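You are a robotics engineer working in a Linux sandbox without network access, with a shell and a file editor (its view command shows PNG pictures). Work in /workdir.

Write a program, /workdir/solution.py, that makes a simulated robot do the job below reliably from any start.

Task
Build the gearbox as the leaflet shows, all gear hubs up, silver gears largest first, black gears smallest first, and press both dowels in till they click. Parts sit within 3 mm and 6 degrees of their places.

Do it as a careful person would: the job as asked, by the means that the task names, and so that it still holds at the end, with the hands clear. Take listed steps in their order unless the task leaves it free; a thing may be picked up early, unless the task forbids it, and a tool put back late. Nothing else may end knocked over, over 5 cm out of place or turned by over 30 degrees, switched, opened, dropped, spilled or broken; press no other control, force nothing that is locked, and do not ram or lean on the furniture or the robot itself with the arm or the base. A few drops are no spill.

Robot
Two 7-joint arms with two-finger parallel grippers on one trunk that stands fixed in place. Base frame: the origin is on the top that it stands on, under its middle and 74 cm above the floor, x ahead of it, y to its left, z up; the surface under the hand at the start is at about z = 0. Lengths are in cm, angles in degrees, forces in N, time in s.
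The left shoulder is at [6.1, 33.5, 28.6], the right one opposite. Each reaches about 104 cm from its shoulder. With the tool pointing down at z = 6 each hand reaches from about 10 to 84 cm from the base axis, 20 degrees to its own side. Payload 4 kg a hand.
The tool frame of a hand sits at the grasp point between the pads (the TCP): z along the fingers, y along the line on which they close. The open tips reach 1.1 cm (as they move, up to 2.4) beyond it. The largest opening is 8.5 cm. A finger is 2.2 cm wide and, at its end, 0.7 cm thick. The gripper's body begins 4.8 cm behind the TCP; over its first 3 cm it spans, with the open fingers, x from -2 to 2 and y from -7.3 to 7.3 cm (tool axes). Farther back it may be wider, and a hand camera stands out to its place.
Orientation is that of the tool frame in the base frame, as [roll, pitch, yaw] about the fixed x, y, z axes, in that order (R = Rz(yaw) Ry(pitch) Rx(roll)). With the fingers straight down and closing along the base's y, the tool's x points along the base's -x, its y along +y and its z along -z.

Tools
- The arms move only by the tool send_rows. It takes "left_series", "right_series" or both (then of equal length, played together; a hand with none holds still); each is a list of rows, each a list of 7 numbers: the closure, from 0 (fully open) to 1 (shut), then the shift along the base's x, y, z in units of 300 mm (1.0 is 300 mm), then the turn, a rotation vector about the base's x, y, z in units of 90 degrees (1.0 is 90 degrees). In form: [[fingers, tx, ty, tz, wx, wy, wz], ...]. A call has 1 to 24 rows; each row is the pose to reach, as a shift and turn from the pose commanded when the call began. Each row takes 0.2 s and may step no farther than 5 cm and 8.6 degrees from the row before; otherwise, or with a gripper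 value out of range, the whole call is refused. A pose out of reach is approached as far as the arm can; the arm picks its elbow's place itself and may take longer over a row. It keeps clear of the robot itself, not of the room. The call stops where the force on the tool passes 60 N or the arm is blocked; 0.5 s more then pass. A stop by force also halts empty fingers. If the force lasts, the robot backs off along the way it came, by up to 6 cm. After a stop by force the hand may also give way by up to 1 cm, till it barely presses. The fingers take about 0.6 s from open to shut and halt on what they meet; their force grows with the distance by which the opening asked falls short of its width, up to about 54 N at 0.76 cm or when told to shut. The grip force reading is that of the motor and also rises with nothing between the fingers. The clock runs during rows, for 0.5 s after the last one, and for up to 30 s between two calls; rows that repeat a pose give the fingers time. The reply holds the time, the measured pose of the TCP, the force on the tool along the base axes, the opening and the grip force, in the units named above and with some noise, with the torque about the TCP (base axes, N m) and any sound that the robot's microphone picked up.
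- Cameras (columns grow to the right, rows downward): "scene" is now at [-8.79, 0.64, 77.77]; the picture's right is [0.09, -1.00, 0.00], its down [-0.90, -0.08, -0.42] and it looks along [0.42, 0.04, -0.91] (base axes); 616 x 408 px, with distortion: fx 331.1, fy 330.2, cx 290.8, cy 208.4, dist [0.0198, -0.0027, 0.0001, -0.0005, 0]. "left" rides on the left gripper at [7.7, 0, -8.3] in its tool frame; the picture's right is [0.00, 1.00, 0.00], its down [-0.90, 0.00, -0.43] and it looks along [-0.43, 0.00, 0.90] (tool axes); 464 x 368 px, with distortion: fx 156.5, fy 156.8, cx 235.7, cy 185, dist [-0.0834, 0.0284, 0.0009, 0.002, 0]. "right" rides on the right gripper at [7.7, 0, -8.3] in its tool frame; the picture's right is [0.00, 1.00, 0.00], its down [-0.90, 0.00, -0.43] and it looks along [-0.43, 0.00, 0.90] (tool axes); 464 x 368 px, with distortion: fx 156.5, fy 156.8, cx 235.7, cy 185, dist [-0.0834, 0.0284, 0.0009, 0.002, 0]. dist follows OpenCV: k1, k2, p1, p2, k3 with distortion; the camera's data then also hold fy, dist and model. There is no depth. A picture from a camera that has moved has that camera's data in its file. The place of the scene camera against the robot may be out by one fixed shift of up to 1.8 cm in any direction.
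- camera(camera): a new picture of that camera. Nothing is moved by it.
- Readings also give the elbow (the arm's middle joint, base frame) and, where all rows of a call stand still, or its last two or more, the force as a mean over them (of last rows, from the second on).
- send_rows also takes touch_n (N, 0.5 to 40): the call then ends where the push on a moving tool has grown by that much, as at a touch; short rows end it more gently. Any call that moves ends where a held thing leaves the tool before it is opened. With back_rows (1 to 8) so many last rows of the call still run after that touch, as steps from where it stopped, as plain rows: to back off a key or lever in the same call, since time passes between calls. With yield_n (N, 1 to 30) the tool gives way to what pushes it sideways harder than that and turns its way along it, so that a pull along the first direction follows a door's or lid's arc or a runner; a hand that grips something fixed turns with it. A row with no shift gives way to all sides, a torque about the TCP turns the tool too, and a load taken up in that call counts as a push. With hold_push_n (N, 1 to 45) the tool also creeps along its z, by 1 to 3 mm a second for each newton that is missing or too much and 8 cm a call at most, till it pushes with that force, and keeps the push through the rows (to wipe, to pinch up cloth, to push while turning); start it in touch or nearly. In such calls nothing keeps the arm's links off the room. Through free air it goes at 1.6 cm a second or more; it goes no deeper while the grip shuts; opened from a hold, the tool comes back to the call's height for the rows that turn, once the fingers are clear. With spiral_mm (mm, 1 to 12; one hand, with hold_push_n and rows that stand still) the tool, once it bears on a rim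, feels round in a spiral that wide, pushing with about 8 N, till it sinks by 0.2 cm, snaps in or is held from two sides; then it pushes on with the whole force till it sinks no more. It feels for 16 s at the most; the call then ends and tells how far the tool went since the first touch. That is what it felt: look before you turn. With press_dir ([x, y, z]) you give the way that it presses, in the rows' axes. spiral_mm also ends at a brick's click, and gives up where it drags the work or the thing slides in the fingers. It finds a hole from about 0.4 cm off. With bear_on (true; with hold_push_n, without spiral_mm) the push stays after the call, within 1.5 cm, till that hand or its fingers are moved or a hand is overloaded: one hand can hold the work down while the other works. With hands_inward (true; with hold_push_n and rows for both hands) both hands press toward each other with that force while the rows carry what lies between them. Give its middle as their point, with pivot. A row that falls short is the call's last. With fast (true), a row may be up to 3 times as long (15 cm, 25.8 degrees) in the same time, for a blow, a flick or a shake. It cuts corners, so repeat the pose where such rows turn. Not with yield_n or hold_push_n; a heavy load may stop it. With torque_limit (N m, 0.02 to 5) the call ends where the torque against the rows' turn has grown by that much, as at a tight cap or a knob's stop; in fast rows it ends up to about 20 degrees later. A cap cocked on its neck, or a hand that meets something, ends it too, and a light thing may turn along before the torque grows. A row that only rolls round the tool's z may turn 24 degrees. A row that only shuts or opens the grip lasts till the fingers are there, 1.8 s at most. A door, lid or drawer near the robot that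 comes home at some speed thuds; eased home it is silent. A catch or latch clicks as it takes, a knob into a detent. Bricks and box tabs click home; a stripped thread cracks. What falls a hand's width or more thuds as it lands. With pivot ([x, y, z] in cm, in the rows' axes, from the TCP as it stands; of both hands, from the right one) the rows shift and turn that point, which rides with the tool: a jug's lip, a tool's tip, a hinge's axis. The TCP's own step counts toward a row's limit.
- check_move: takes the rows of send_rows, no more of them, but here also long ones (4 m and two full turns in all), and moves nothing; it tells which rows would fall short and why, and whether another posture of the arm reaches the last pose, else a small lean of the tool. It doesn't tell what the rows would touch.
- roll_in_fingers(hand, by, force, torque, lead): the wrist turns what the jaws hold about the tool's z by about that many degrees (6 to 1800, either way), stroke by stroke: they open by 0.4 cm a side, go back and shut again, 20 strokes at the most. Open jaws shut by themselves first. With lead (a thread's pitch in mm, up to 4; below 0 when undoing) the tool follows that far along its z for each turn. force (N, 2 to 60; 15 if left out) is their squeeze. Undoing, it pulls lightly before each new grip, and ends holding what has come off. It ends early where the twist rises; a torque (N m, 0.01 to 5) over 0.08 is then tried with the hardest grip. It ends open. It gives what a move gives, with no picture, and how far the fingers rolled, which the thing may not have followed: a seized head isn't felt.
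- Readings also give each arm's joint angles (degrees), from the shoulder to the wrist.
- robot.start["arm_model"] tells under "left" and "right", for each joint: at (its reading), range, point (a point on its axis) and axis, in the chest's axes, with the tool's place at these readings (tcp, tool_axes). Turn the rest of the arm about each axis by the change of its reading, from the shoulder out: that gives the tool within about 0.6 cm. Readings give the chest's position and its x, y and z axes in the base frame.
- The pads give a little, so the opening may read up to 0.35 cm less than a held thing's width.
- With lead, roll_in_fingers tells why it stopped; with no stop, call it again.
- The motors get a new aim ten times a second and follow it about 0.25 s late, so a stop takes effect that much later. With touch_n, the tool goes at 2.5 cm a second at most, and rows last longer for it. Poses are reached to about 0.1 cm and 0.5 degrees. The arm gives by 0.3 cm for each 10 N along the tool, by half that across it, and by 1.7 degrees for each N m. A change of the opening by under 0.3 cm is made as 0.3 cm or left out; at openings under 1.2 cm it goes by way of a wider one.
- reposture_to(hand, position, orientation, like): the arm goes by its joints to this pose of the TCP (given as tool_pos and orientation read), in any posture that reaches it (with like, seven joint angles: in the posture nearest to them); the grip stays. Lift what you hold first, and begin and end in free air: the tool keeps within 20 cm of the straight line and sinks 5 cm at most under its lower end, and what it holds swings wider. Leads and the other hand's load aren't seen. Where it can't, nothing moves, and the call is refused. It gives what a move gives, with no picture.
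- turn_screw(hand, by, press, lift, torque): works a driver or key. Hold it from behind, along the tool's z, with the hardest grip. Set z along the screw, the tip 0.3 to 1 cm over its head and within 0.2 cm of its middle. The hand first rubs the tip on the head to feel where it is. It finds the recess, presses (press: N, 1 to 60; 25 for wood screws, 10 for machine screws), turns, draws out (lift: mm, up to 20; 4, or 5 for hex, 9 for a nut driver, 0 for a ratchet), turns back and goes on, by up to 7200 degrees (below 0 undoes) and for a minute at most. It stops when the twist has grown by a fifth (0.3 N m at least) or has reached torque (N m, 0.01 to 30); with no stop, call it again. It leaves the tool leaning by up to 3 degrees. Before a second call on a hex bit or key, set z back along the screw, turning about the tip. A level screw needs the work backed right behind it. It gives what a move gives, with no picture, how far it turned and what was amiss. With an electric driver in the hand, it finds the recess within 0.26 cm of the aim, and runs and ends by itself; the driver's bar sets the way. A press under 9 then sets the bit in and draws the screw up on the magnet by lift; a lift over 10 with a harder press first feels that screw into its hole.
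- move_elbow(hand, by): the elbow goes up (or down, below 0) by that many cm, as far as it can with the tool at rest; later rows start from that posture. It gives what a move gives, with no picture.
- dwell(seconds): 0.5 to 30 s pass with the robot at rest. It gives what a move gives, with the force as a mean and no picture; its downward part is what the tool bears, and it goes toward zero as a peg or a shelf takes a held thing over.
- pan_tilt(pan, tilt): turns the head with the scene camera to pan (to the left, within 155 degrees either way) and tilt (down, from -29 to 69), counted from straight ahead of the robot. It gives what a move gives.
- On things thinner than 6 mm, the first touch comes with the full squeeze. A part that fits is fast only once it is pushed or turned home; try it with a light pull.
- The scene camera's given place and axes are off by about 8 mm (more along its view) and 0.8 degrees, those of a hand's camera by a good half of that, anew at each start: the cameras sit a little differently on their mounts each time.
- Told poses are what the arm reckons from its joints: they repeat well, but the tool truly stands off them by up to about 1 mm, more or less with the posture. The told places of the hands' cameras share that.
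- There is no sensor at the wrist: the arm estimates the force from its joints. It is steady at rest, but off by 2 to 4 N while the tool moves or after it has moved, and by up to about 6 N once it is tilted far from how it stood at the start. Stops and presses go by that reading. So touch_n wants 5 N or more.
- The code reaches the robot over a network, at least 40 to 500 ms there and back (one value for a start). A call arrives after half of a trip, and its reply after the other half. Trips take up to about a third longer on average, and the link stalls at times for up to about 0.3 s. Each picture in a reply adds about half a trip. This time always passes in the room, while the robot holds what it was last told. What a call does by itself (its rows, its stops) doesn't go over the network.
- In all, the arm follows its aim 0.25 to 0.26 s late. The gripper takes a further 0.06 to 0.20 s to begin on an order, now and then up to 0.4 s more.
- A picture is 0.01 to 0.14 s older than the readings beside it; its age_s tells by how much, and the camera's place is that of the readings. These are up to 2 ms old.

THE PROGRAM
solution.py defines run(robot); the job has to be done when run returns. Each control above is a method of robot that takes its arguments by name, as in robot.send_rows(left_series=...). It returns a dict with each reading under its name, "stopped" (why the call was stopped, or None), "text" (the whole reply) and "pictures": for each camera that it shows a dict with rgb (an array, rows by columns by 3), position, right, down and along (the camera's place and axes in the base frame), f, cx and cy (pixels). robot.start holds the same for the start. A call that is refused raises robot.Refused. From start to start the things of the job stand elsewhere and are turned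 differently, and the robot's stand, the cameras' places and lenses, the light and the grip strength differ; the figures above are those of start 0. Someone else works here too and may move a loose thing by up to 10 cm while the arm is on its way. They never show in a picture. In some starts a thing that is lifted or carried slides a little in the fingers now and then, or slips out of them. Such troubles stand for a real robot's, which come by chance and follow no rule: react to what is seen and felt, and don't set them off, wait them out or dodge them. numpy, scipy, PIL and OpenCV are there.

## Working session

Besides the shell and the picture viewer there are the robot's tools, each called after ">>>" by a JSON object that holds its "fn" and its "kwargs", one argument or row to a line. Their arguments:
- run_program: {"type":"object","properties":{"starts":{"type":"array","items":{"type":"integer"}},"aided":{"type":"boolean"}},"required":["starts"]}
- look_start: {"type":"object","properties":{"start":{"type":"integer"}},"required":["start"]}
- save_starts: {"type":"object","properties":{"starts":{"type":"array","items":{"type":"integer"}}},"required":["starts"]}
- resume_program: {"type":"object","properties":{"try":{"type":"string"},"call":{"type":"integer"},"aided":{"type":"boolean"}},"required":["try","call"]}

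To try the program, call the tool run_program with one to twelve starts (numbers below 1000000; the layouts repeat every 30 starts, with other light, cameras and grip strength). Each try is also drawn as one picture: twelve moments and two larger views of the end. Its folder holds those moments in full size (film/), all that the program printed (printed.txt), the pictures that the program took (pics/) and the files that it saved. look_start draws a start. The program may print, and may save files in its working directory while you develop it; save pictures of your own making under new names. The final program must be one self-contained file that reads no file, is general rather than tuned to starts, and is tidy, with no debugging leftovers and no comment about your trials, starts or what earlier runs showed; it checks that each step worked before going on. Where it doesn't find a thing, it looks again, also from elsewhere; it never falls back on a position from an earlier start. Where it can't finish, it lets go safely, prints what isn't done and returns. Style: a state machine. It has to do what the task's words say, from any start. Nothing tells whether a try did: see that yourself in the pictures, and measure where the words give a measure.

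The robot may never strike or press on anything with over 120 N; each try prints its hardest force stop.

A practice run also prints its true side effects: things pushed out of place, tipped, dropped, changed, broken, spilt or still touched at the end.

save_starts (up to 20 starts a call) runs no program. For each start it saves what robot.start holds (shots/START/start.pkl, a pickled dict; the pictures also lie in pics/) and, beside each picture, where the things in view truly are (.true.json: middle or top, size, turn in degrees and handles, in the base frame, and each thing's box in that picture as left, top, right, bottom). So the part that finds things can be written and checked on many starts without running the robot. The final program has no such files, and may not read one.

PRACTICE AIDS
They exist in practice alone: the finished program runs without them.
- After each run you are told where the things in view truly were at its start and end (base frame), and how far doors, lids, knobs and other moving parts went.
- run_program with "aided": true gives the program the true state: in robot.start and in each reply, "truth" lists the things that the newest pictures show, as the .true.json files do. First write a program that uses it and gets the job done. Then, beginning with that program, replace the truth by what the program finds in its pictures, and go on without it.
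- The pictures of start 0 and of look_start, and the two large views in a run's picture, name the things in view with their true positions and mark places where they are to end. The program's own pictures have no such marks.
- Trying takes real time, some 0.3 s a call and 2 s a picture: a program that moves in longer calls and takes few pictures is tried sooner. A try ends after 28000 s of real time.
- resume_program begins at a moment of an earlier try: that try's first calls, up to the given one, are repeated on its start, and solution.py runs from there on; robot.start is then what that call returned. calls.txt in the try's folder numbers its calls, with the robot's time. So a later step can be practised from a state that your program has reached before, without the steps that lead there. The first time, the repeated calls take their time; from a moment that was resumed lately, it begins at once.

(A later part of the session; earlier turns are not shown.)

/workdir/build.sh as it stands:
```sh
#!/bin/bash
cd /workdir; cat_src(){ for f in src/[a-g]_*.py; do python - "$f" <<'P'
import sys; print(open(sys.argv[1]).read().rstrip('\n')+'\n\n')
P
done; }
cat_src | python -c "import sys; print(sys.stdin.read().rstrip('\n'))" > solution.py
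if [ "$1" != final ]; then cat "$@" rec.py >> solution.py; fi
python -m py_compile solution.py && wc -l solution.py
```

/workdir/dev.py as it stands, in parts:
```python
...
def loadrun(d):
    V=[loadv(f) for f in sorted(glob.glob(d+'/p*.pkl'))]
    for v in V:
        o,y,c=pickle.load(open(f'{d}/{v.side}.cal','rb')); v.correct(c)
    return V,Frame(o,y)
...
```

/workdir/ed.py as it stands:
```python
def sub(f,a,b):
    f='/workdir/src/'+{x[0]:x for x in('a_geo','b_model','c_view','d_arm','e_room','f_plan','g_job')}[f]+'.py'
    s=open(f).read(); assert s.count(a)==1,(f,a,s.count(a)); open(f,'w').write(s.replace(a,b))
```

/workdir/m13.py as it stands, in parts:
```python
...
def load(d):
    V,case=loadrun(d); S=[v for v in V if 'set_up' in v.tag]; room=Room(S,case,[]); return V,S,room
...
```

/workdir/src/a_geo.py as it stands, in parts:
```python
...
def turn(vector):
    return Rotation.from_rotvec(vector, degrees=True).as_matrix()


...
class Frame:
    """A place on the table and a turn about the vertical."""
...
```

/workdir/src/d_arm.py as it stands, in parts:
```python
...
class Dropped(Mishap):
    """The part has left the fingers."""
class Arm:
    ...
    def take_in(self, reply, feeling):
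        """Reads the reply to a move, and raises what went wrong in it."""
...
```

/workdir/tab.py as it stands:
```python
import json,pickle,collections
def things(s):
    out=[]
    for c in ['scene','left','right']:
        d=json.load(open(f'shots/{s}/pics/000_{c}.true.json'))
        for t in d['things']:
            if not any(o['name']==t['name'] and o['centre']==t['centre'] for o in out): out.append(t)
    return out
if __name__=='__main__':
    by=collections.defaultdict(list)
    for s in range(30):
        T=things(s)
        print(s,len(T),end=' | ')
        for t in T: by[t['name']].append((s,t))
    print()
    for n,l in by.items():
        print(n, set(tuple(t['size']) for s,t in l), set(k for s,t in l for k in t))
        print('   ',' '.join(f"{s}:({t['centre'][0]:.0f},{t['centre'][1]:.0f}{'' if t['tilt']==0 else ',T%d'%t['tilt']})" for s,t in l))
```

```bash
cd /workdir; cat src/a_geo.py src/c_view.py; cat rec.py
```

```text
"""Builds the gearbox: shafts, gears, ratchet and bearings in the leaflet's order, then the two dowels.

Lengths are in cm, angles in degrees and forces in N; places are in the robot's base frame.
"""
import math
from collections import Counter
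from contextlib import suppress
from dataclasses import dataclass, replace
from enum import Enum
from functools import lru_cache

import cv2
import numpy as np
from scipy.optimize import least_squares, linear_sum_assignment
from scipy.spatial.transform import Rotation

UP = np.array([0.0, 0.0, 1.0])


# ---------------------------------------------------------------- geometry

def rot_z(angle):
    c, s = math.cos(math.radians(angle)), math.sin(math.radians(angle))
    return np.array([[c, -s, 0], [s, c, 0], [0, 0, 1.0]])


def rot_y(angle):
    c, s = math.cos(math.radians(angle)), math.sin(math.radians(angle))
    return np.array([[c, 0, s], [0, 1.0, 0], [-s, 0, c]])


def rot_x(angle):
    c, s = math.cos(math.radians(angle)), math.sin(math.radians(angle))
    return np.array([[1.0, 0, 0], [0, c, -s], [0, s, c]])


def turn(vector):
    return Rotation.from_rotvec(vector, degrees=True).as_matrix()


def wrap(angle):
    return (angle + 180) % 360 - 180


def unit(vector):
    return vector / np.maximum(np.linalg.norm(vector, axis=-1, keepdims=True), 1e-9)


def heading(vector):
    return math.degrees(math.atan2(vector[1], vector[0]))


def at_height(point, z):
    return np.array([point[0], point[1], z], float)


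def apart(a, b):
    """Distance between two points as seen from above."""
    return math.hypot(a[0] - b[0], a[1] - b[1])


def facing(yaw, lean=0.0, roll=0.0):
    """Tool axes with the fingers down; a positive lean lowers the camera's side, and a roll raises one finger."""
    return rot_z(yaw) @ rot_x(roll) @ rot_y(180 - lean)


def raised(pose, by):
    return pose[0] + UP * by, pose[1]


def backed(pose, by):
    """The pose drawn back along its fingers."""
    return pose[0] - pose[1][:, 2] * by, pose[1]


def placed(points, pose):
    """Points given in the tool's axes, in the base frame."""
    return pose[0] + points @ pose[1].T


def circle(radius, z=0.0, count=24):
    a = np.linspace(0, 2 * np.pi, count, endpoint=False)
    return np.stack([radius * np.cos(a), radius * np.sin(a), np.full(count, z)], -1)


def lattice(*axes):
    """All combinations of the values on the axes, one to a row."""
    return np.stack(np.meshgrid(*axes, indexing="ij"), -1).reshape(-1, len(axes)).astype(float)


@dataclass
class Frame:
    """A place on the table and a turn about the vertical."""
    origin: np.ndarray
    yaw: float

    def to_base(self, points):
        return self.origin + np.asarray(points, float) @ rot_z(self.yaw).T

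    def to_local(self, points):
        return (np.asarray(points, float) - self.origin) @ rot_z(self.yaw)


# ---------------------------------------------------------------- pictures

MAT = np.array([0.27, 0.37, 0.29])      # the green mat's colour; every picture is balanced on it
GLINT = 0.5                             # what is brighter than this is a highlight, and has no edges of its own
MOUNT = np.array([7.7, 0, -8.3])        # about where a hand's camera rides, in the tool's axes


class View:
    """A hand camera's picture, with what is needed to look up points of the room in it."""

    def __init__(self, picture, pose, gap, correction):
        left, _, right = np.linalg.svd(np.array([picture["right"], picture["down"], picture["along"]], float).T)
        self.told = placed(MOUNT, pose), left @ right
        self.focal = np.array([picture["f"], picture["fy"]], float)
        self.middle = np.array([picture["cx"], picture["cy"]], float)
        self.dist = picture["dist"]
        self.pose, self.gap = pose, gap
        self.rgb = cv2.GaussianBlur(np.asarray(picture["rgb"], np.float32) / 255, (0, 0), 0.6)
        self.grey = self.rgb.mean(2)
        green = (np.log(self.rgb + 0.03) @ (-1, 2, -1) > 0.27) & (self.grey > 0.12)
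        mat = np.median(self.rgb[green], 0) if green.sum() > 500 else MAT
        self.colour = (self.rgb * MAT / mat).astype(np.float32)
        tone = np.log((self.colour + 0.03) / (MAT + 0.03)).astype(np.float32)
        shade = tone.mean(2) - cv2.blur(cv2.morphologyEx(tone.mean(2), cv2.MORPH_CLOSE, np.ones((21, 21))), (5, 5))
        self.oddness = np.maximum(np.linalg.norm(tone[..., 1:2] - tone[..., ::2], axis=-1) / 0.36, -1.5 * shade - 0.25)
        dulled = self.colour / np.maximum(self.colour.mean(2, keepdims=True) / GLINT, 1)
        self.features = dulled + 2 * (dulled - dulled.mean(2, keepdims=True))
        self.correct(correction)

    def correct(self, correction):
        """Moves the camera on its mount by a shift and a turn in its own axes."""
        position, axes = self.told
        self.position, self.axes = position + axes @ correction[:3], axes @ turn(correction[3:])

    def project(self, points):
        local = (np.asarray(points, float) - self.position) @ self.axes
        depth = np.maximum(local[..., 2], 1e-3)
        x, y = np.clip(local[..., 0] / depth, -3, 3), np.clip(local[..., 1] / depth, -3, 3)
        k1, k2, p1, p2, k3 = self.dist
        r2 = x * x + y * y
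        radial = 1 + r2 * (k1 + r2 * (k2 + r2 * k3))
        bent = np.stack([x * radial + 2 * p1 * x * y + p2 * (r2 + 2 * x * x),
                         y * radial + 2 * p2 * x * y + p1 * (r2 + 2 * y * y)], -1)
        return bent * self.focal + self.middle

    def sample(self, image, pixels):
        flat = np.asarray(pixels, np.float32).reshape(-1, 2)
        padded = np.resize(flat, (-(-len(flat) // 256), 256, 2))
        values = cv2.remap(image, padded, None, cv2.INTER_LINEAR, borderMode=cv2.BORDER_REPLICATE)
        return values.reshape(-1, *image.shape[2:])[:len(flat)].reshape(pixels.shape[:-1] + image.shape[2:])

    def in_picture(self, pixels):
        rows, columns = self.grey.shape
        return ((pixels > 3) & (pixels < (columns - 4, rows - 4))).all(-1)

    def beside_hand(self, points):
        """Which points show in the part of the picture that the gripper never covers."""
        pixels = self.project(points)
        x, y = np.moveaxis((pixels - self.middle) / self.focal, -1, 0)
        return self.in_picture(pixels) & (y < 0.1 + 0.45 * np.maximum(np.abs(x) - 0.45 - self.gap / 25, 0))

    def behind_hand(self, points):
        """Which points the gripper hides, or are out of the picture."""
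        position, axes = self.pose
        start, eye = (points - position) @ axes, (self.position - position) @ axes
        hidden = ~self.in_picture(self.project(points))
        for corners, half_width in hand_prisms(self.gap):
            sides = np.roll(corners, -1, 0) - corners
            normals = unit(np.c_[np.zeros(len(sides)), sides[:, 1], -sides[:, 0]])
            limits = (normals[:, 1:] * corners).sum(1)
            normals, limits = np.r_[normals, [[1, 0, 0], [-1, 0, 0]]], np.r_[limits, half_width, half_width] + 0.12
            room, rate = limits - start @ normals.T, (eye - start) @ normals.T
            crossing = room / np.where(np.abs(rate) < 1e-9, 1e-9, rate)
            enters, leaves = np.where(rate < 0, crossing, 0).max(-1), np.where(rate >= 0, crossing, 1).min(-1)
            hidden |= np.maximum(enters, 0) < np.minimum(leaves, 1)
        return hidden

    def cm_per_pixel(self, point):
        return float((point - self.position) @ self.axes[:, 2]) / self.focal[0]


def find_case(view):
    """The case's frame, from the bright rim and the dark rings of its seats, and how well they match."""
    scale, reach = 4, 22
    ground = lattice(np.arange(-5, 75, 1 / scale), np.arange(-50, 50, 1 / scale), [RIM_Z]).reshape(80 * scale, -1, 3)
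    image = np.log(view.sample(view.grey, view.project(ground)) + 0.05)
    ridges = np.clip(image - cv2.GaussianBlur(image, (0, 0), 2.5), -0.25, 0.25) * view.beside_hand(ground)
    best = (-1.0, None)
    for yaw in np.arange(-60, 60, 1.5):
        def cell(points):
            return np.round(((np.array(points) @ rot_z(yaw)[:2, :2].T)[..., ::-1] + reach) * scale * 16).astype(np.int32)
        drawing = np.zeros((2 * reach * scale,) * 2, np.uint8)
        cv2.polylines(drawing, [cell(RIM)], True, 255, 1, cv2.LINE_AA, 4)
        for middle, darker, brighter in MARKS:
            radius = brighter + 0.3 if brighter > darker else (brighter + darker) / 2
            cv2.circle(drawing, cell(middle[:2]).tolist(), round(radius * scale * 16), 255, 1, cv2.LINE_AA, 4)
        drawing = cv2.GaussianBlur(drawing.astype(np.float32), (0, 0), 0.8)
        drawing -= cv2.GaussianBlur(drawing, (0, 0), 2.5)
        match = cv2.matchTemplate(ridges.astype(np.float32), drawing / drawing.clip(0).sum(), cv2.TM_CCORR)
        _, score, _, (column, row) = cv2.minMaxLoc(match)
        if score > best[0]:
            best = score, Frame(at_height(ground[row, column] + reach, 0), yaw)
    return best


def mark_contrast(view, mark, middles):
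    """How clearly the picture shows this mark of the case at each of the middles."""
    _, darker, brighter = mark
    step = 0.8 * view.cm_per_pixel(middles[0])
    rings = np.stack([circle(r) for r in (darker - step, darker + step, brighter + step, max(brighter - step, 0))])
    grey = view.sample(view.grey, view.project(middles[:, None, None] + rings))
    rise = np.concatenate([grey[:, 0] - grey[:, 1], grey[:, 2] - grey[:, 3]], 1)
    return (rise / np.sqrt(np.abs(rise) + 0.02)).mean(1)


def sight_marks(view, case, reach=1.2):
    """Pairs of a mark's place on the case and its pixel, for the marks that the picture shows clearly."""
    marks = [mark for mark in MARKS if view.beside_hand(case.to_base(mark[0] + circle(mark[1]))).all()]
    shifts = lattice(*[np.arange(-reach, reach + 0.01, 0.1)] * 2, [0])
    total = sum(mark_contrast(view, mark, case.to_base(mark[0]) + shifts) for mark in marks)
    sights = []
    for mark in marks:
        middle = case.to_base(mark[0]) + shifts[np.argmax(total)]
        for step in (0.06, 0.012):
            middles = middle + lattice(*[np.arange(-6, 7) * step] * 2, [0])
            contrast = mark_contrast(view, mark, middles)
            middle = middles[np.argmax(contrast)]
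        if contrast.max() > 0.1:
            sights.append((mark[0], view.project(middle)))
    return sights


def calibrate(views, case, correction):
    """Fits the case's frame and the camera's true seat on its mount; also gives the typical miss in pixels."""
    sights = [(view, *map(np.array, zip(*found))) for view in views if len(found := sight_marks(view, case)) > 3]
    if len(sights) < 3:
        return case, correction, math.inf

    def misses(x):
        for view in views:
            view.correct(x[3:])
        frame = Frame(at_height(x, 0), x[2])
        return np.concatenate([(view.project(frame.to_base(places)) - pixels).ravel() for view, places, pixels in sights])

    x = least_squares(lambda x: np.r_[misses(x) / 0.4, x[3:] / 0.5], np.r_[case.origin[:2], case.yaw, correction],
                      loss="soft_l1").x
    return Frame(at_height(x, 0), x[2]), x[3:], float(np.median(np.abs(misses(x))))


def pattern_match(view, lines, is_edge, width):
    """How well a pattern (..., line, point, 3) lies on the picture: the colour changes across edges, and only there."""
    pixels = view.project(lines)
    along = unit(np.gradient(pixels, axis=-2))
    step = width * np.stack([along[..., 1], -along[..., 0]], -1)
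    change = (view.sample(view.features, pixels + step) - view.sample(view.features, pixels - step)).mean(-2)
    strength = np.linalg.norm(change, axis=-1)
    strength /= strength + 0.25
    clutter = np.maximum(strength[..., ~is_edge] - 0.12, 0).sum(-1) / max((~is_edge).sum(), 4)
    return strength[..., is_edge].mean(-1) - 1.2 * clutter


def fit(part, views, freedoms, hidden=None):
    """The part shifted and turned till its edges lie on those in the pictures, and how well they then match.

    Each freedom is a shift and a turn (six numbers): the most by which the part may be off in that way.
    """
    freedoms, score = np.array(freedoms, float), 0.0
    pixel = min(view.cm_per_pixel(part.middle) for view in views)
    lever = math.hypot(part.kind.length / 2, part.kind.radius)
    spans = (np.linalg.norm(freedoms[:, :3], axis=1) + np.radians(np.linalg.norm(freedoms[:, 3:], axis=1)) * lever) / pixel
    most = {1: 40, 2: 14, 3: 6}.get(len(freedoms), 2)
    while True:
        counts = np.clip(np.ceil(spans), 3 if most > 2 else 2, most)
        moves = lattice(*[np.arange(-n, n + 1) / n for n in counts]) @ freedoms
        rotations, total, count = turn(moves[:, 3:]), 0, 0
        for view in views:
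            lines, is_edge = part.pattern(view.position)
            showing = ~(view.behind_hand(lines) | (hidden is not None and hidden(lines, view.position))).any(1)
            lines, is_edge = lines[showing], is_edge[showing]
            if is_edge.any():
                moved = (lines - part.middle).reshape(-1, 3) @ rotations.transpose(0, 2, 1) + part.middle + moves[:, None, :3]
                width = max(1.0, 0.7 * (spans / counts).max())
                total += is_edge.sum() * pattern_match(view, moved.reshape(len(moves), *lines.shape), is_edge, width)
                count += is_edge.sum()
        if count < 5:
            return part, 0.0
        best = np.argmax(total)
        part, score = part.moved(moves[best, :3], rotations[best]), float(total[best] / count)
        if (spans / counts).max() < 0.2:
            return part, score
        shrink = np.minimum(1.3 / counts, 0.6)
        freedoms, spans = freedoms * shrink[:, None], spans * shrink


def slide(direction, by):
    return np.r_[np.array(direction) * by, 0, 0, 0]


def swivel(axis, by):
    return np.r_[0, 0, 0, np.array(axis) * by]


def on_table(by):
    return [slide((1, 0, 0), by), slide((0, 1, 0), by)]


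def out_of_place(part, view):
    """Whether the holding hand's picture shows the part clearly off the place where it should be."""
    closing = view.pose[1][:, 1]
    aside = np.cross(closing, unit(part.middle - view.position))
    swinging = part.kind.form == "shaft"
    near = fit(part, [view], [slide(aside, 0.2)] + [swivel(closing, 1)] * swinging)[1]
    far = fit(part, [view], [slide(aside, 1.2)] + [swivel(closing, 12)] * swinging)[1]
    return far > near + 0.03


def right_way_up(part, views, margin=0.0):
    """A gear as it is or turned over, whichever has its bore where slanting pictures show it."""
    def bore_match(way):
        matches = []
        for view in views:
            teeth = fit(replace(way, kind=replace(way.kind, bore=0)), [view], on_table(0.6))[0]
            lines, is_edge = replace(teeth, kind=way.kind).pattern(view.position)
            matches.append(pattern_match(view, lines[-8:], is_edge[-8:], 1.0))
        return np.mean(matches)

    if part.kind.form == "gear" and views and bore_match(part.flipped()) > bore_match(part) + margin:
        return part.flipped()
    return part


def gauge(part, view):
    """A held shaft's true place, from the holding hand's picture while its foot touches the table."""
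    closing = view.pose[1][:, 1]
    along = np.cross(UP, closing)
    return fit(part.moved(-UP * part.foot[2]), [view], [slide(along, 1.5), swivel(closing, 14)])[0]


# ---- development recorder
import pickle as _pk, time as _time, sys as _sys
np.set_printoptions(precision=2,suppress=True,linewidth=200)
class _Rec:
    def __init__(s,r): s.r=r; s.start=r.start; s.Refused=r.Refused; s.n=0; s.calls=0; s.last=r.start; s.truth=[]; s.job=None
    def tag(s):
        f=_sys._getframe(); names=[]
        while f:
            if isinstance(f.f_locals.get('self'),Job) and f.f_code.co_name not in('run','<listcomp>','<genexpr>'): names.append(f.f_code.co_name)
            f=f.f_back
        return '.'.join(names[::-1])
    def __getattr__(s,name):
        f=getattr(s.r,name)
        def call(**kw):
            r=f(**kw); s.calls+=1; J=s.job; kn=J.kind.name if J and J.kind else ''
            if name=='camera':
                s.n+=1; T=r.get('truth'); s.truth=(T['things'] if isinstance(T,dict) else T) or []
                ex={}
                if J:
                    ex=dict(kind=(J.kind.name,J.kind.place) if J.kind else None,fitted=[(k.name,k.place) for k in J.fitted],held=(J.grip.held.foot,J.grip.held.axis,J.grip.width) if J.grip else None,
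                        loose=[(p.kind.name,p.kind.place,p.foot,p.axis) for p in J.room.loose] if J.room else [],call=s.calls)
                    for a in J.arms:
                        if a.case: _pk.dump((a.case.origin,a.case.yaw,a.correction),open(a.side+'.cal','wb'))
                _pk.dump(dict(pictures=r['pictures'],truth=s.truth,tag=s.tag(),ex=ex,state={k:v for k,v in s.last.items() if k not in('pictures','truth')}),open('p%03d.pkl'%s.n,'wb'))
                with open('moves.txt','a') as o: print(s.calls,'PIC',s.n,s.tag(),file=o)
            elif name!='check_move':
                s.last=r
                h=kw.get('hand') or ('left' if 'left_series' in kw else 'right')
                ex=[l[:150].replace(': the force on the tool changed by as much as was asked','').split('; the commanded')[0] for l in r['text'].split('\n') if not l.startswith(('stops so','left_','right_','chest','head','time','left joints','right joints'))]
                foot=''
                if J and J.grip and J.grip.arm.loaded and J.grip.arm.side==h:
                    foot='foot %.2f'%J.grip.held.in_base((np.array(r[h+'_tool_pos']),Rotation.from_euler('xyz',r[h+'_orientation'],degrees=True).as_matrix())).foot[2]
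                with open('moves.txt','a') as o: print(s.calls,r['time'],s.tag(),'['+kn+']',h[0],name[:4],{k:v for k,v in kw.items() if k in('touch_n','hold_push_n','spiral_mm')} or '',r[h+'_tool_pos'],[round(x) for x in r[h+'_orientation']],'F',r[h+'_ft_force'],'gap',r[h+'_finger_gap'],foot,'j',[round(x) for x in r[h+'_joint angles']],ex or '',file=o)
            return r
        return call
def _note(*a):
    with open('moves.txt','a') as o: print(_R[0].calls,'NOTE',*a,file=o)
_R=[None]; _v,_c,_f=Room.examine,Room.confirm,Room.find_parts
def _verify(s,g,views):
    _J.clear(); r=_v(s,g,views); p=r[0]; _note('verify',g.kind.name,g.middle,g.axis,'->',(p.middle,p.axis),np.array(_J)); return r
_J=[]; _j=Room.judge
def _judge(s,*a,**k):
    r=_j(s,*a,**k); _J.append(r[1]); return r
Room.judge=_judge
def _confirm(s,p,view):
    r=_c(s,p,view); _note('confirm',p.kind.name,p.middle,'->',r and (r.middle-p.middle,r.axis)); return r
def _find(s,*a):
    _f(s,*a); _note('found',[(p.kind.name,p.middle.round(1).tolist()) for p in s.loose] if len(s.loose)<5 else len(s.loose))
Room.examine,Room.confirm,Room.find_parts=_verify,_confirm,_find
def run(robot):
    _R[0]=R=_Rec(robot); R.job=J=Job(R)
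    try: J.run()
    finally:
        for a in J.arms:
            if a.case: _pk.dump((a.case.origin,a.case.yaw,a.correction),open(a.side+'.cal','wb'))
        print('time',R.last['time'],'calls',R.calls,'pics',R.n,'cpu %.0f'%_time.process_time())
```

```bash
cd /workdir; ls runs | tail -20; grep -h "left the tool" runs/035_*/moves.txt | cut -c1-420; cat mv.sh
```

```text
030_start126
030_start130
030_start143
030_start148
031_start130
032_start126
032_start143
032_start148
032_start149
033_start149
034_start143
034_start148
035_start160
035_start163
035_start164
035_start165
035_start170
035_start178
036_start164
037_start164
191 421.8 insert.travel [largest silver gear] r send  [16.99, -2.77, 17.85] [180, 0, 90] F [-1.3, -1.4, -1.8] gap 2.79 foot 15.72 j [53, 13, -20, 119, 6, 49, 14] ['heard: thud', 'stopped in row 14 (right hand): the held thing left the tool']
315 722.0 hand_over.travel [large silver gear] l send  [42.05, 2.12, 14.97] [106, 89, 16] F [-0.9, -2.8, 0.2] gap 1.87 foot 14.97 j [-11, 67, -14, 119, -86, 77, 4] ['heard: thud', 'stopped in row 23 (left hand): the held thing left the tool']
652 1600.9 press [sealed bearing] l send  [28.12, 1.45, 19.12] [-180, 0, -75] F [-0.1, -2.0, -0.7] gap 1.63  j [54, 18, -1, 108, 1, 54, 19] ['stopped in row 3 (left hand): the held thing left the tool']
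203 472.2 set_aside.travel [kick pinion] r send  [20.66, 0.31, 11.06] [180, 0, -180] F [-1.5, 1.2, -1.3] gap 0.0 foot 8.93 j [39, 29, -38, 118, 28, 41, 86] ['stopped in row 2 (right hand): the held thing left the tool']
350 809.3 press [sealed bearing] r send  [33.14, -7.87, 17.79] [180, 0, 90] F [-0.2, 0.5, 0.6] gap 1.64  j [20, 20, -28, 111, 12, 51, 35] ['stopped in row 3 (right hand): the held thing left the tool']
106 223.7 insert.travel [black mainshaft] r send  [46.84, -11.12, 16.81] [180, 0, 24] F [0.3, -0.2, -0.7] gap 0.0 foot 4.04 j [20, 30, -12, 95, 7, 57, -10] ['stopped in row 8 (right hand): the held thing left the tool']
101 238.6 insert.travel [silver layshaft] r send  [44.98, -12.66, 17.59] [180, 0, -45] F [-1.1, 1.2, 0.3] gap 0.0 foot 6.22 j [23, 26, -6, 99, 4, 56, -76] ['stopped in row 17 (right hand): the held thing left the tool']
284 677.9 insert.travel [kick ratchet] r send  [30.71, -41.32, 6.8] [180, 12, -15] F [-2.8, -0.7, 1.1] gap 0.0 foot 4.11 j [-8, 28, 14, 128, -9, 36, 13] ['stopped in row 5 (right hand): the held thing left the tool']
563 1316.7 insert.travel [hollow dowel] r send  [21.87, -4.07, 5.3] [-179, 0, -30] F [-0.3, -1.2, -0.8] gap 0.0 foot 1.33 j [85, 32, 32, 129, -37, 27, -53] ['stopped in row 7 (right hand): the held thing left the tool']
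805 1911.3 hand_over.travel [hollow dowel] r send  [30.22, 12.21, 12.29] [180, 30, -10] F [-3.3, -1.4, 1.2] gap 0.0 foot 10.54 j [48, 49, 1, 74, -26, 76, -46] ['heard: thud', 'stopped in row 21 (right hand): the held thing left the tool']
#!/bin/bash
# mv.sh dir from to
awk -v a=$2 -v b=$3 '$1>=a && $1<=b' $1/moves.txt | sed -E "s/ send//; s/\[[a-z]+ [a-z ]+\]//; s/ j \[[^]]*\]//; s/'touch_n': /t/; s/, /,/g; s/  +/ /g" | cut -c1-${4:-210}
```

```bash
cd /workdir; ./mv.sh runs/035_start160 628 660 200; echo; ./mv.sh runs/035_start165 330 356 200
```

```text
628 1559.3 pick.travel l [42.63,6.24,4.94] [180,0,-120] F [-0.5,-0.8,1.2] gap 4.15 
629 PIC 189 pick
629 NOTE confirm sealed bearing [42.63 6.21 0.5 ] -> (array([0.02,0.02,0. ]),array([0.,0.,1.]))
630 1560.9 pick l [42.65,6.22,4.42] [180,0,-120] F [-1.2,-0.2,2.0] gap 4.15 
631 1562.9 pick l {t8} [42.68,6.22,2.46] [180,0,-120] F [-3.0,-0.5,2.8] gap 4.15 
632 1564.6 pick.take_hold l [42.69,6.21,2.48] [180,0,-120] F [-2.6,-0.7,3.0] gap 3.2 
633 1568.7 insert.travel l [40.03,1.22,18.15] [180,0,-75] F [-0.8,-2.9,0.6] gap 3.2 foot 15.66 
634 PIC 190 insert.has_slid
635 1572.2 insert.travel l [28.5,1.26,18.12] [180,0,-75] F [1.5,-1.0,0.3] gap 3.2 foot 15.63 
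636 1574.1 insert l {t8} [28.5,1.28,16.13] [180,0,-75] F [-2.8,-1.3,-0.6] gap 3.2 foot 13.64 ['stopped in row 2 (left hand)']
637 1576.5 insert l {t22} [28.6,1.14,13.62] [-180,0,-75] F [-3.1,1.2,14.9] gap 3.2 foot 11.13 
638 1578.5 press l [28.59,1.15,13.62] [-180,0,-75] F [-1.4,-1.1,2.1] gap 4.25 
639 1579.9 press l [28.54,1.29,19.36] [-180,0,-75] F [-0.3,-2.4,-0.3] gap 4.25 
640 1581.7 press l [28.54,1.29,19.34] [180,0,-75] F [-0.3,-2.5,-0.3] gap 1.63 
641 1584.0 press.travel l [28.53,1.28,19.23] [180,0,-75] F [-1.0,-2.1,0.3] gap 1.63 
642 1587.1 press l {t8} [28.57,1.18,14.59] [180,0,-75] F [-2.2,-0.8,1.3] gap 1.63 ['stopped in row 3 (left hand)']
643 1588.4 press l [28.6,1.13,14.58] [-180,0,-75] F [-2.6,0.4,6.5] gap 1.63 
644 1589.8 press l [28.56,1.09,14.45] [-180,0,-75] F [-3.4,1.9,12.8] gap 1.63 
645 1591.1 press l [28.57,1.14,14.33] [-180,0,-75] F [-4.2,2.0,16.8] gap 1.63 
646 1592.5 press l [28.55,1.13,14.33] [-180,0,-75] F [-4.4,3.2,24.6] gap 1.63 
647 1593.8 press l [28.55,1.13,14.33] [-180,0,-75] F [-4.6,3.6,26.9] gap 1.63 
648 1595.2 press l [28.53,1.12,14.33] [-180,0,-75] F [-4.0,4.3,30.8] gap 1.67 
649 1596.5 press l [28.53,1.14,14.32] [-180,0,-75] F [-4.6,4.1,34.8] gap 1.67 
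650 1598.4 press l [28.43,1.1,14.34] [-180,0,-75] F [-3.4,3.0,38.7] gap 1.43 
651 1599.7 press l [28.44,1.1,14.35] [-180,0,-75] F [-3.6,4.5,41.4] gap 1.36 
652 1600.9 press l [28.12,1.45,19.12] [-180,0,-75] F [-0.1,-2.0,-0.7] gap 1.63 ['stopped in row 3 (left hand): the held thing left the tool']
653 1602.6 recover l [28.15,1.42,19.14] [-180,0,-75] F [-0.1,-1.9,-0.8] gap 4.15 
654 1603.8 survey.tour l [28.19,1.43,22.03] [-180,0,-75] F [-2.7,-1.5,-1.0] gap 4.15 
655 1605.5 survey.tour l [28.18,1.44,22.0] [-180,0,-75] F [-2.7,-1.5,-1.0] gap 0.0 
656 1608.2 survey.tour.look_from l [11.03,8.03,22.0] [-180,20,-80] F [-0.6,-1.5,0.7] gap 0.0 
657 PIC 191 survey.tour.look_from
658 1612.4 survey.tour.look_from l [26.04,1.99,22.02] [180,0,0] F [-0.8,-1.6,1.2] gap 0.0 
659 PIC 192 survey.tour.look_from
660 1615.8 survey.tour.look_from l [43.98,12.01,22.04] [180,0,0] F [-0.3,-1.5,-1.2] gap 0.0 

330 780.3 insert r {t22} [33.49,-7.69,14.51] [180,0,90] F [-1.6,1.6,-3.6] gap 3.16 foot 12.02 ['stopped in row 1 (right hand)']
331 781.8 press r [33.4,-7.7,14.61] [-180,0,90] F [0.3,2.0,0.9] gap 4.25 
332 783.0 press r [33.46,-7.69,17.99] [-180,0,90] F [0.1,2.9,-0.9] gap 4.25 
333 784.7 press r [33.45,-7.68,17.97] [-180,0,90] F [-0.6,1.8,-0.9] gap 1.64 
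334 787.0 press.travel r [33.45,-7.7,17.88] [-180,0,90] F [-0.5,1.1,0.3] gap 1.64 
335 789.1 press r {t8} [33.44,-7.74,15.56] [-180,0,90] F [0.1,3.6,0.8] gap 1.64 ['stopped in row 1 (right hand)']
336 790.5 press r [33.46,-7.73,15.55] [180,0,90] F [-0.1,3.1,6.9] gap 1.64 
337 791.8 press r [33.54,-7.61,15.58] [180,0,90] F [-1.9,0.7,15.9] gap 1.64 
338 793.1 press r [33.56,-7.57,15.57] [180,0,90] F [-1.9,0.2,22.2] gap 1.68 
339 794.4 press r [33.56,-7.58,15.57] [180,0,90] F [-1.4,0.5,26.3] gap 1.68 
340 795.8 press r [33.56,-7.55,15.49] [180,0,90] F [-2.4,-1.8,28.3] gap 1.68 
341 797.1 press r [33.55,-7.53,15.26] [180,0,90] F [-0.7,-1.2,27.6] gap 1.68 
342 798.4 press r [33.58,-7.52,15.09] [180,0,90] F [-1.8,-3.4,29.4] gap 1.68 
343 799.8 press r [33.51,-7.56,14.97] [180,0,90] F [-1.0,-1.7,29.0] gap 1.68 
344 801.1 press r [33.55,-7.54,14.75] [180,0,90] F [-1.2,-2.3,28.9] gap 1.68 
345 802.4 press r [33.48,-7.63,14.53] [180,0,90] F [-1.5,-2.3,28.4] gap 1.68 
346 803.8 press r [33.52,-7.6,14.43] [180,0,90] F [-2.7,-1.8,29.4] gap 1.68 
347 805.1 press r [33.49,-7.61,14.38] [180,0,90] F [-1.2,-2.9,32.0] gap 1.68 
348 806.4 press r [33.47,-7.7,14.35] [180,0,90] F [-1.7,-3.0,35.5] gap 1.68 
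349 808.4 press r [33.39,-7.7,14.35] [180,0,90] F [-4.6,-3.3,40.7] gap 1.48 
350 809.3 press r [33.14,-7.87,17.79] [180,0,90] F [-0.2,0.5,0.6] gap 1.64 ['stopped in row 3 (right hand): the held thing left the tool']
351 811.1 recover r [33.17,-7.88,17.76] [-180,0,90] F [-0.1,1.4,1.3] gap 4.25 
352 812.2 survey.tour r [33.18,-7.88,21.99] [180,0,90] F [-0.6,2.3,-0.4] gap 4.25 
353 814.0 survey.tour r [33.08,-7.88,21.97] [-180,0,90] F [0.3,0.7,-0.4] gap 0.0 
354 817.1 survey.tour.look_from r [11.01,-7.96,21.99] [-180,20,80] F [0.9,0.3,-0.2] gap 0.0 
355 PIC 63 survey.tour.look_from
356 821.2 survey.tour.look_from r [26.0,-2.02,21.95] [180,0,0] F [-1.0,0.7,-0.1] gap 0.0 
```

```bash
cd /workdir; cp -r src src_ctx7; cat ed.py; cat > e1.py <<'E'
from ed import sub
sub('d','''        while path:
            (position, axes), rows, last = self.aim, [], np.zeros(6)
            while path and len(rows) < 24 and np.linalg.norm(last[3:]) < 150:
                row = np.r_[path[0][0] - position, Rotation.from_matrix(path[0][1] @ axes.T).as_rotvec(degrees=True)]
                steps = math.ceil(max(np.linalg.norm(row[:3] - last[:3]) / 4.5, np.linalg.norm(row[3:] - last[3:]) / 8.4))
                if steps > 1:
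                    row = last + (row - last) / steps
                else:
                    path.pop(0)
                rows.append([self.closure, *map(float, row[:3] / 30), *map(float, row[3:] / 90)])
                last = row
            self.aim = position + last[:3], turn(last[3:]) @ axes
            if self.take_in(self.robot.send_rows(**{f"{self.side}_series": rows}, **options), feeling=bool(options)):
                return True
        return False
''','''        while path:
            (position, axes), rows, last, rest = self.aim, [], np.zeros(6), list(path)
            while rest and len(rows) < 24 and np.linalg.norm(last[3:]) < 150:
                row = np.r_[rest[0][0] - position, Rotation.from_matrix(rest[0][1] @ axes.T).as_rotvec(degrees=True)]
                steps = math.ceil(max(np.linalg.norm(row[:3] - last[:3]) / 4.5, np.linalg.norm(row[3:] - last[3:]) / 8.4))
                if steps > 1:
                    row = last + (row - last) / steps
                else:
                    rest.pop(0)
                rows.append([self.closure, *map(float, row[:3] / 30), *map(float, row[3:] / 90)])
                last = row
            self.aim = position + last[:3], turn(last[3:]) @ axes
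            reply = self.robot.send_rows(**{f"{self.side}_series": rows}, **options)
            if self.take_in(reply, feeling=bool(options)):
                return True
            if not reply["stopped"]:
                path = rest
        return False
''')
sub('d','''        """Reads the reply to a move, and raises what went wrong in it."""''','''        """Reads the reply to a move and raises what went wrong in it; True where it has ended the move."""''')
sub('d','''            raise Dropped("it slipped out of the fingers")
''','''            raise Dropped("it slipped out of the fingers")
        if "left the tool" in self.text:
            return False    # empty fingers have come off something that they had wedged on
''')
E
python e1.py; grep -h "row's line" runs/03[0-7]_*/moves.txt | cut -c1-400 | head -3
```

```text
def sub(f,a,b):
    f='/workdir/src/'+{x[0]:x for x in('a_geo','b_model','c_view','d_arm','e_room','f_plan','g_job')}[f]+'.py'
    s=open(f).read(); assert s.count(a)==1,(f,a,s.count(a)); open(f,'w').write(s.replace(a,b))
```

```bash
cd /workdir; cat runs/035_start170/printed.txt | cut -c1-150; grep NOTE runs/035_start170/moves.txt | sed -n '3,22p' | cut -c1-260; cat u10.py; sed -n 1,60p t5.py
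```

```text
INSERT black mainshaft: it slipped out of the fingers
CHOOSE black mainshaft: it is not in sight
CHOOSE black mainshaft: it is not in sight
CHOOSE black mainshaft: it is not in sight
CHOOSE black mainshaft: it is not in sight
CHOOSE black mainshaft: it is not in sight
CHOOSE black mainshaft: it is not in sight
CHOOSE black mainshaft: it is not in sight
CHOOSE black mainshaft: it is not in sight
CHOOSE black mainshaft: it is not in sight
Not fitted: black mainshaft (main), kick pinion (kick), largest silver gear (lay), kick ratchet (kick), small black gear (main), large silver gear (la
time 2105.8 calls 735 pics 272 cpu 6549
90 NOTE confirm silver layshaft [ 44.95 -28.67   5.95] -> (array([0.02, 0.  , 0.  ]), array([0., 0., 1.]))
102 NOTE confirm black mainshaft [ 44.81 -23.73   6.65] -> (array([0.09, 0.  , 0.  ]), array([0., 0., 1.]))
150 NOTE found 13
158 NOTE verify black mainshaft [ 51.79 -15.54   1.1 ] [-0.07 -0.99 -0.09] -> (array([ 51.76, -15.08,   1.11]), array([-0.08, -0.99, -0.09])) [-0.17 -0.12]
168 NOTE verify black mainshaft [ 52.57 -14.2    1.1 ] [-0.08  0.99 -0.09] -> (array([ 52.43, -14.11,   1.11]), array([-0.18,  0.98, -0.09])) [-0.2 -0.2]
178 NOTE verify black mainshaft [28.49  8.38  5.81] [-0.11  0.88 -0.47] -> (array([28.95,  7.22,  4.99]), array([-0.06,  0.82, -0.56])) [-0.03 -0.11]
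186 NOTE verify black mainshaft [28.8  11.04  4.74] [-0.32  0.66 -0.67] -> (array([28.67, 11.7 ,  3.49]), array([-0.34,  0.69, -0.64])) [ 0.44 -0.16]
230 NOTE found 13
237 NOTE verify black mainshaft [ 38.27 -21.48   1.3 ] [-0.97 -0.14 -0.21] -> (array([ 38.17, -21.29,   1.11]), array([-0.98, -0.19, -0.09])) [-0.19 -0.14]
247 NOTE verify black mainshaft [28.51  8.41  5.81] [-0.11  0.88 -0.47] -> (array([28.35,  7.46,  4.84]), array([-0.16,  0.84, -0.52])) [ 0.01 -0.18]
291 NOTE found 13
299 NOTE verify black mainshaft [ 38.32 -20.95   2.04] [-0.96 -0.17 -0.21] -> (array([ 38.22, -21.32,   1.11]), array([-0.97, -0.23, -0.09])) [-0.21 -0.03]
307 NOTE verify black mainshaft [39.1  -7.85  2.44] [ 0.14  0.98 -0.14] -> (array([39.98, -7.53,  1.96]), array([ 0.04,  1.  , -0.09])) [-0.16  0.19]
318 NOTE verify black mainshaft [28.23 10.35  4.25] [-0.2   0.77 -0.61] -> (array([28.33, 11.01,  4.42]), array([-0.24,  0.7 , -0.67])) [ 0.31 -0.2 ]
362 NOTE found 13
369 NOTE verify black mainshaft [ 38.21 -21.3    1.1 ] [-0.97 -0.22 -0.09] -> (array([ 38.1 , -21.57,   1.11]), array([-0.98, -0.15, -0.09])) [-0.19 -0.2 ]
381 NOTE verify black mainshaft [28.44  8.36  5.72] [-0.1   0.88 -0.47] -> (array([29.01,  7.42,  4.62]), array([-0.04,  0.82, -0.56])) [0.45 0.08]
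426 NOTE found 13
433 NOTE verify black mainshaft [ 38.48 -20.92   1.87] [-0.97 -0.18 -0.18] -> (array([ 38.21, -21.22,   1.11]), array([-0.97, -0.21, -0.09])) [-0.2 -0.2]
444 NOTE verify black mainshaft [28.44  8.4   5.76] [-0.11  0.88 -0.46] -> (array([29.16,  7.54,  5.46]), array([-0.01,  0.92, -0.38])) [-0.03 -0.1 ]
from tp import *
d=sys.argv[1]; name=sys.argv[2]; ids=list(map(int,sys.argv[3:])); ims=[]
for i in ids:
    v=loadv(f'{d}/p{i:03d}.pkl'); v.correct(pickle.load(open(f'{d}/{v.side}.cal','rb'))[2])
    print(i,v.tag,v.pose[0],[{k:t[k] for k in('centre','tilt') if k in t} for t in v.truth if t['name']==name])
    ims.append(cv2.resize(gam(v.colour),None,fx=1.3,fy=1.3))
sheet(ims,2)
from dev import *
def setup(d):
    V,case=loadrun(d); V=[v for v in V if 'set_up' in v.tag]
    a,b=(pickle.load(open(f'{d}/{s}.cal','rb')) for s in('left','right'))
    return V,Frame((a[0]+b[0])/2,(a[1]+b[1])/2),things(int(d.split('start')[1])%30)
def report(room,T):
    out=[]; left=list(room.loose)
    for t in T:
        if not any(k.name==t['name'] for k in KINDS): continue
        p=min((p for p in left if p.kind.name==t['name']),key=lambda p:np.linalg.norm(p.middle-t['centre']),default=None)
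        if p and np.linalg.norm(p.middle-t['centre'])<.6:
            left.remove(p)
            if p.kind.form=='gear' and p.axis[2]<0: out.append('FLIPPED '+t['name'])
        else: out.append('MISS %s %s'%(t['name'],t['centre']))
    return out+['FALSE %s %s'%(p.kind.name,p.middle) for p in left]
if __name__=='__main__':
  for d in sys.argv[1:]:
    V,case,T=setup(d); t0=time.time(); room=Room(V,case,[]); room.find_parts(KINDS); t1=time.time()
    print(d[-7:],'%.0fs'%(t1-t0),report(room,T),flush=True)
```

```bash
cd /workdir; grep -E "PIC" runs/035_start170/moves.txt | sed -n '28,62p' | tr '\n' ';' | cut -c1-1500; echo; grep -E " PIC " runs/035_start170/moves.txt | awk '$1>=231 && $1<=237'; python u10.py runs/035_start170 "black mainshaft" $(grep -E " PIC " runs/035_start170/moves.txt | awk '$1>=231 && $1<=237 {print $3}')
```

```text
69 PIC 28 set_up.tour.look_from;71 PIC 29 set_up.tour.look_from;73 PIC 30 set_up.tour.look_from;78 PIC 31 pick;83 PIC 32 insert.has_slid;90 PIC 33 pick;95 PIC 34 insert.has_slid;102 PIC 35 pick;111 PIC 36 survey.tour.look_from;113 PIC 37 survey.tour.look_from;115 PIC 38 survey.tour.look_from;117 PIC 39 survey.tour.look_from;119 PIC 40 survey.tour.look_from;121 PIC 41 survey.tour.look_from;123 PIC 42 survey.tour.look_from;125 PIC 43 survey.tour.look_from;127 PIC 44 survey.tour.look_from;133 PIC 45 survey.tour.look_from;135 PIC 46 survey.tour.look_from;137 PIC 47 survey.tour.look_from;139 PIC 48 survey.tour.look_from;141 PIC 49 survey.tour.look_from;143 PIC 50 survey.tour.look_from;145 PIC 51 survey.tour.look_from;147 PIC 52 survey.tour.look_from;149 PIC 53 survey.tour.look_from;154 PIC 54 search.look_around;156 PIC 55 search.look_around;158 PIC 56 search.look_around;163 PIC 57 search.look_around;166 PIC 58 search.look_around;168 PIC 59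 search.look_around;174 PIC 60 search.look_around;176 PIC 61 search.look_around;178 PIC 62 search.look_around;

233 PIC 84 search.look_around
235 PIC 85 search.look_around
237 PIC 86 search.look_around
84 search.look_around [ 38.26 -21.51  11.52] [{'centre': [38.1, -21.1, 1.1], 'tilt': 95}]
85 search.look_around [ 38.28 -21.43  11.55] [{'centre': [38.1, -21.1, 1.1], 'tilt': 95}]
86 search.look_around [ 38.29 -21.44  11.56] [{'centre': [38.1, -21.1, 1.1], 'tilt': 95}]
```

View /workdir/v/a.png

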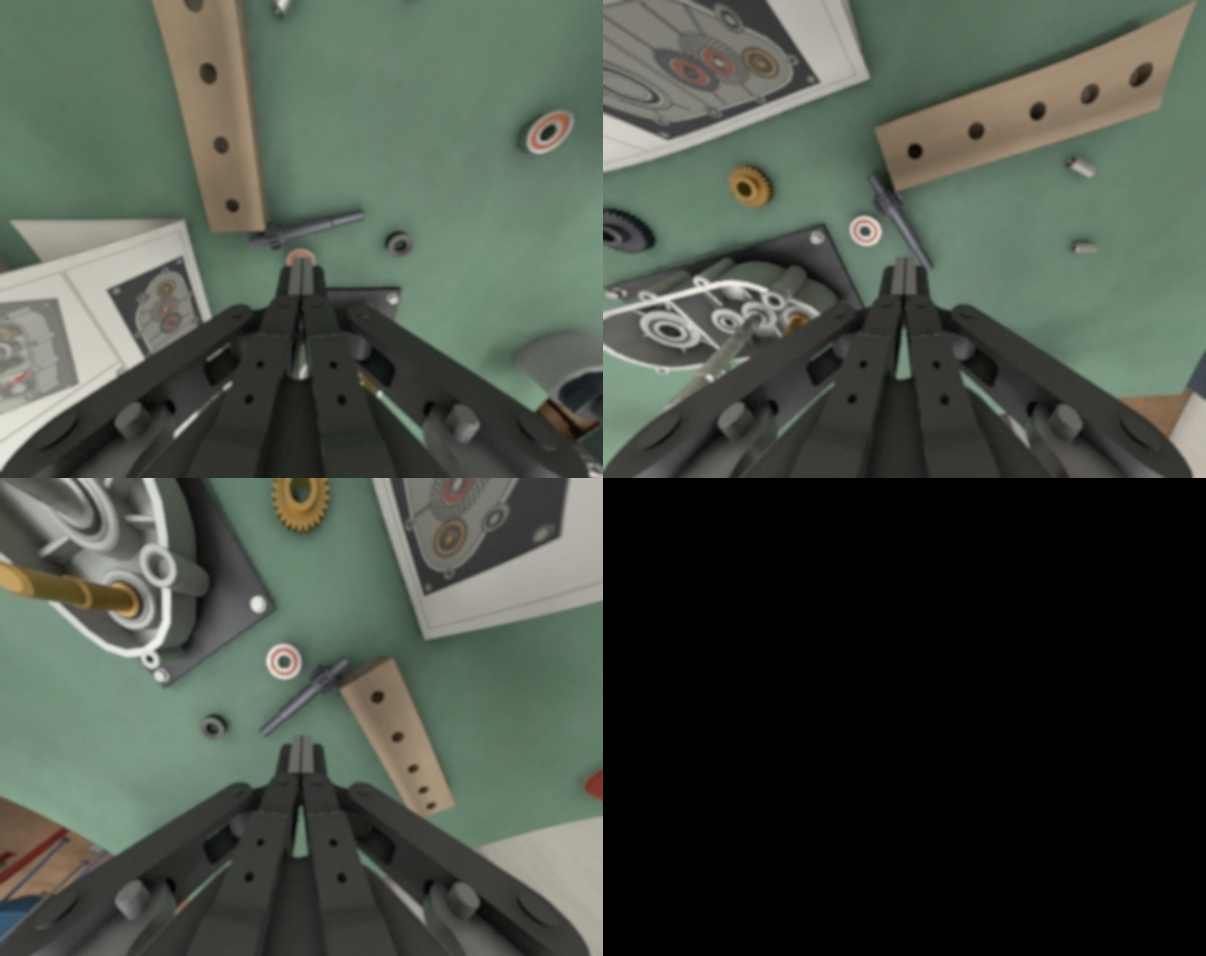

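```bash
cd /workdir; cat dev.py tp.py; cat > w1.py <<'E'
from tp import *
d='runs/035_start170'
V,case=loadrun(d)
a,b=(pickle.load(open(f'{d}/{s}.cal','rb')) for s in('left','right'))
case=Frame((a[0]+b[0])/2,(a[1]+b[1])/2)
print([t for t in things(20) if 'rack' in t['name']])
for l in range(30): print(l,[ (t['size']) for t in things(l) if 'rack' in t['name']],end=' ')
E
./build.sh; python w1.py
```

```text
import glob,pickle,time,sys,os
exec(''.join(open(f).read() for f in sorted(glob.glob('/workdir/src/[a-g]_*.py'))))
np.set_printoptions(precision=2,suppress=True,linewidth=200)
from tab import things
def loadv(f):
    r=pickle.load(open(f,'rb')); h=list(r['pictures'])[0]; S=r['state']
    pose=np.array(S[h+'_tool_pos']),Rotation.from_euler('xyz',S[h+'_orientation'],degrees=True).as_matrix(); v=View(r['pictures'][h],pose,S[h+'_finger_gap'],np.zeros(6)); v.side=h; v.tag=r.get('tag'); v.truth=r.get('truth'); v.file=f; v.state=S
    v.pose=np.array(S[h+'_tool_pos']),Rotation.from_euler('xyz',S[h+'_orientation'],degrees=True).as_matrix()
    return v
def gam(im,g=.7): return np.ascontiguousarray((255*np.clip(im,0,1)**g).astype(np.uint8)[...,::-1])
def loadrun(d):
    V=[loadv(f) for f in sorted(glob.glob(d+'/p*.pkl'))]
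    for v in V:
        o,y,c=pickle.load(open(f'{d}/{v.side}.cal','rb')); v.correct(c)
    return V,Frame(o,y)
def alltruth(V):
    T=[]
    for v in V:
        for t in v.truth or []:
            if not any(o['name']==t['name'] and apart(o['centre'],t['centre'])<.3 for o in T) and any(k.name==t['name'] for k in KINDS): T.append(t)
    return T
def crop(v,parts,c=None,size=56,z=3,draw=True):
    u=v.project(parts[0].middle if c is None else c); im=cv2.resize(cv2.getRectSubPix(gam(v.colour),(size,size),tuple(map(float,u))),None,fx=z,fy=z,interpolation=cv2.INTER_CUBIC)
    for p,col in zip(parts,((0,0,255),(255,255,0),(0,255,255))):
        if not draw: break
        e,ie=p.pattern(v.position); e=e[ie]; e=e[~v.behind_hand(e).any(1)]
        for q in ((v.project(e[:,::2])-u+(size-1)/2+.5)*z-.5).reshape(-1,2): cv2.circle(im,tuple(np.round(q).astype(int).tolist()),1,col,-1)
    return im
def sheet(ims,n,f='v/a.png'):
    ims=list(ims)+[ims[0]*0]*(-len(ims)%n); cv2.imwrite(f,np.vstack([np.hstack(ims[i:i+n]) for i in range(0,len(ims),n)]))
def recal(d):
    V,case=loadrun(d)
    for side in('left','right'):
        W=[v for v in V if v.side==side and 'set_up' in v.tag]; o,y,c=pickle.load(open(f'{d}/{side}.cal','rb')); fr=Frame(o,y)
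        for v in W: v.correct(c)
        for _ in range(2): fr,c,miss=calibrate(W,fr,c)
        pickle.dump((fr.origin,fr.yaw,c),open(f'{d}/{side}.cal','wb')); print(d[-7:],side,fr.origin[:2],'%.2f'%fr.yaw,c,'miss %.2f'%miss)
from t5 import *
class FR:
    class Refused(Exception): pass
def mkjob(V,case):
    R=FR(); R.start=dict(V[-1].state); J=Job(R); J.room=Room(V,case,J.fitted)
    for a in J.arms: a.case=case; a.aim=a.pose=a.station(*PARK); a.position,a.axes=a.pose
    return J
def show(J,part):
    for cramped in(False,True):
        t0=time.time(); plan=J.best_grip(part,cramped)
        if plan:
            g,ax=plan; h=J.room.heights(without=[part.kind]); po=g.arm.polar(g.pose(part,ax))
            return print('   cramped' if cramped else '   ',g.arm.side,'w',g.width,'yaw %.0f lean %.0f roll %.0f'%(wrap(po[3]+po[0]-180),po[4],po[5]),'held',g.held.middle,'tight %.1f'%h.tightness(placed(g.hand,g.pose(part,ax))),J.after(g,h),'%.0fs'%(time.time()-t0))
    print('    NONE')
if __name__=='__main__':
  k=KINDS[15]
  for d,c,ax in (('027_start96',(28.87,-11.92,1.75),(.98,.08,-.2)),('027_start113',(29.81,-6.2,1.42),(.99,.13,0)),('027_start118',(33,-22.25,1.42),(1,-.06,0)),('027_start119',(34.83,-11.85,1.42),(1,.07,0)),('021_start64',(45,-33,.6),None),('021_start70',(42,-5,.6),None)):
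    V,case,T=setup('runs/'+d); J=mkjob(V,case); J.room.find_parts(KINDS)
    if ax is None: p=min(J.room.loose,key=lambda p:apart(p.middle,c)); p=replace(p,kind=k)
    else: ax=unit(np.array(ax,float)); p=Part(k,np.array(c)-ax*1.2,ax)
    J.room.loose=[p]; J.fitted+=KINDS[:15]; print(d,p.middle); show(J,p)
1940 solution.py
[]
0 [] 1 [] 2 [] 3 [] 4 [] 5 [] 6 [] 7 [] 8 [] 9 [] 10 [] 11 [] 12 [] 13 [] 14 [] 15 [] 16 [] 17 [] 18 [] 19 [] 20 [] 21 [] 22 [] 23 [] 24 [] 25 [] 26 [] 27 [] 28 [] 29 [] 
```

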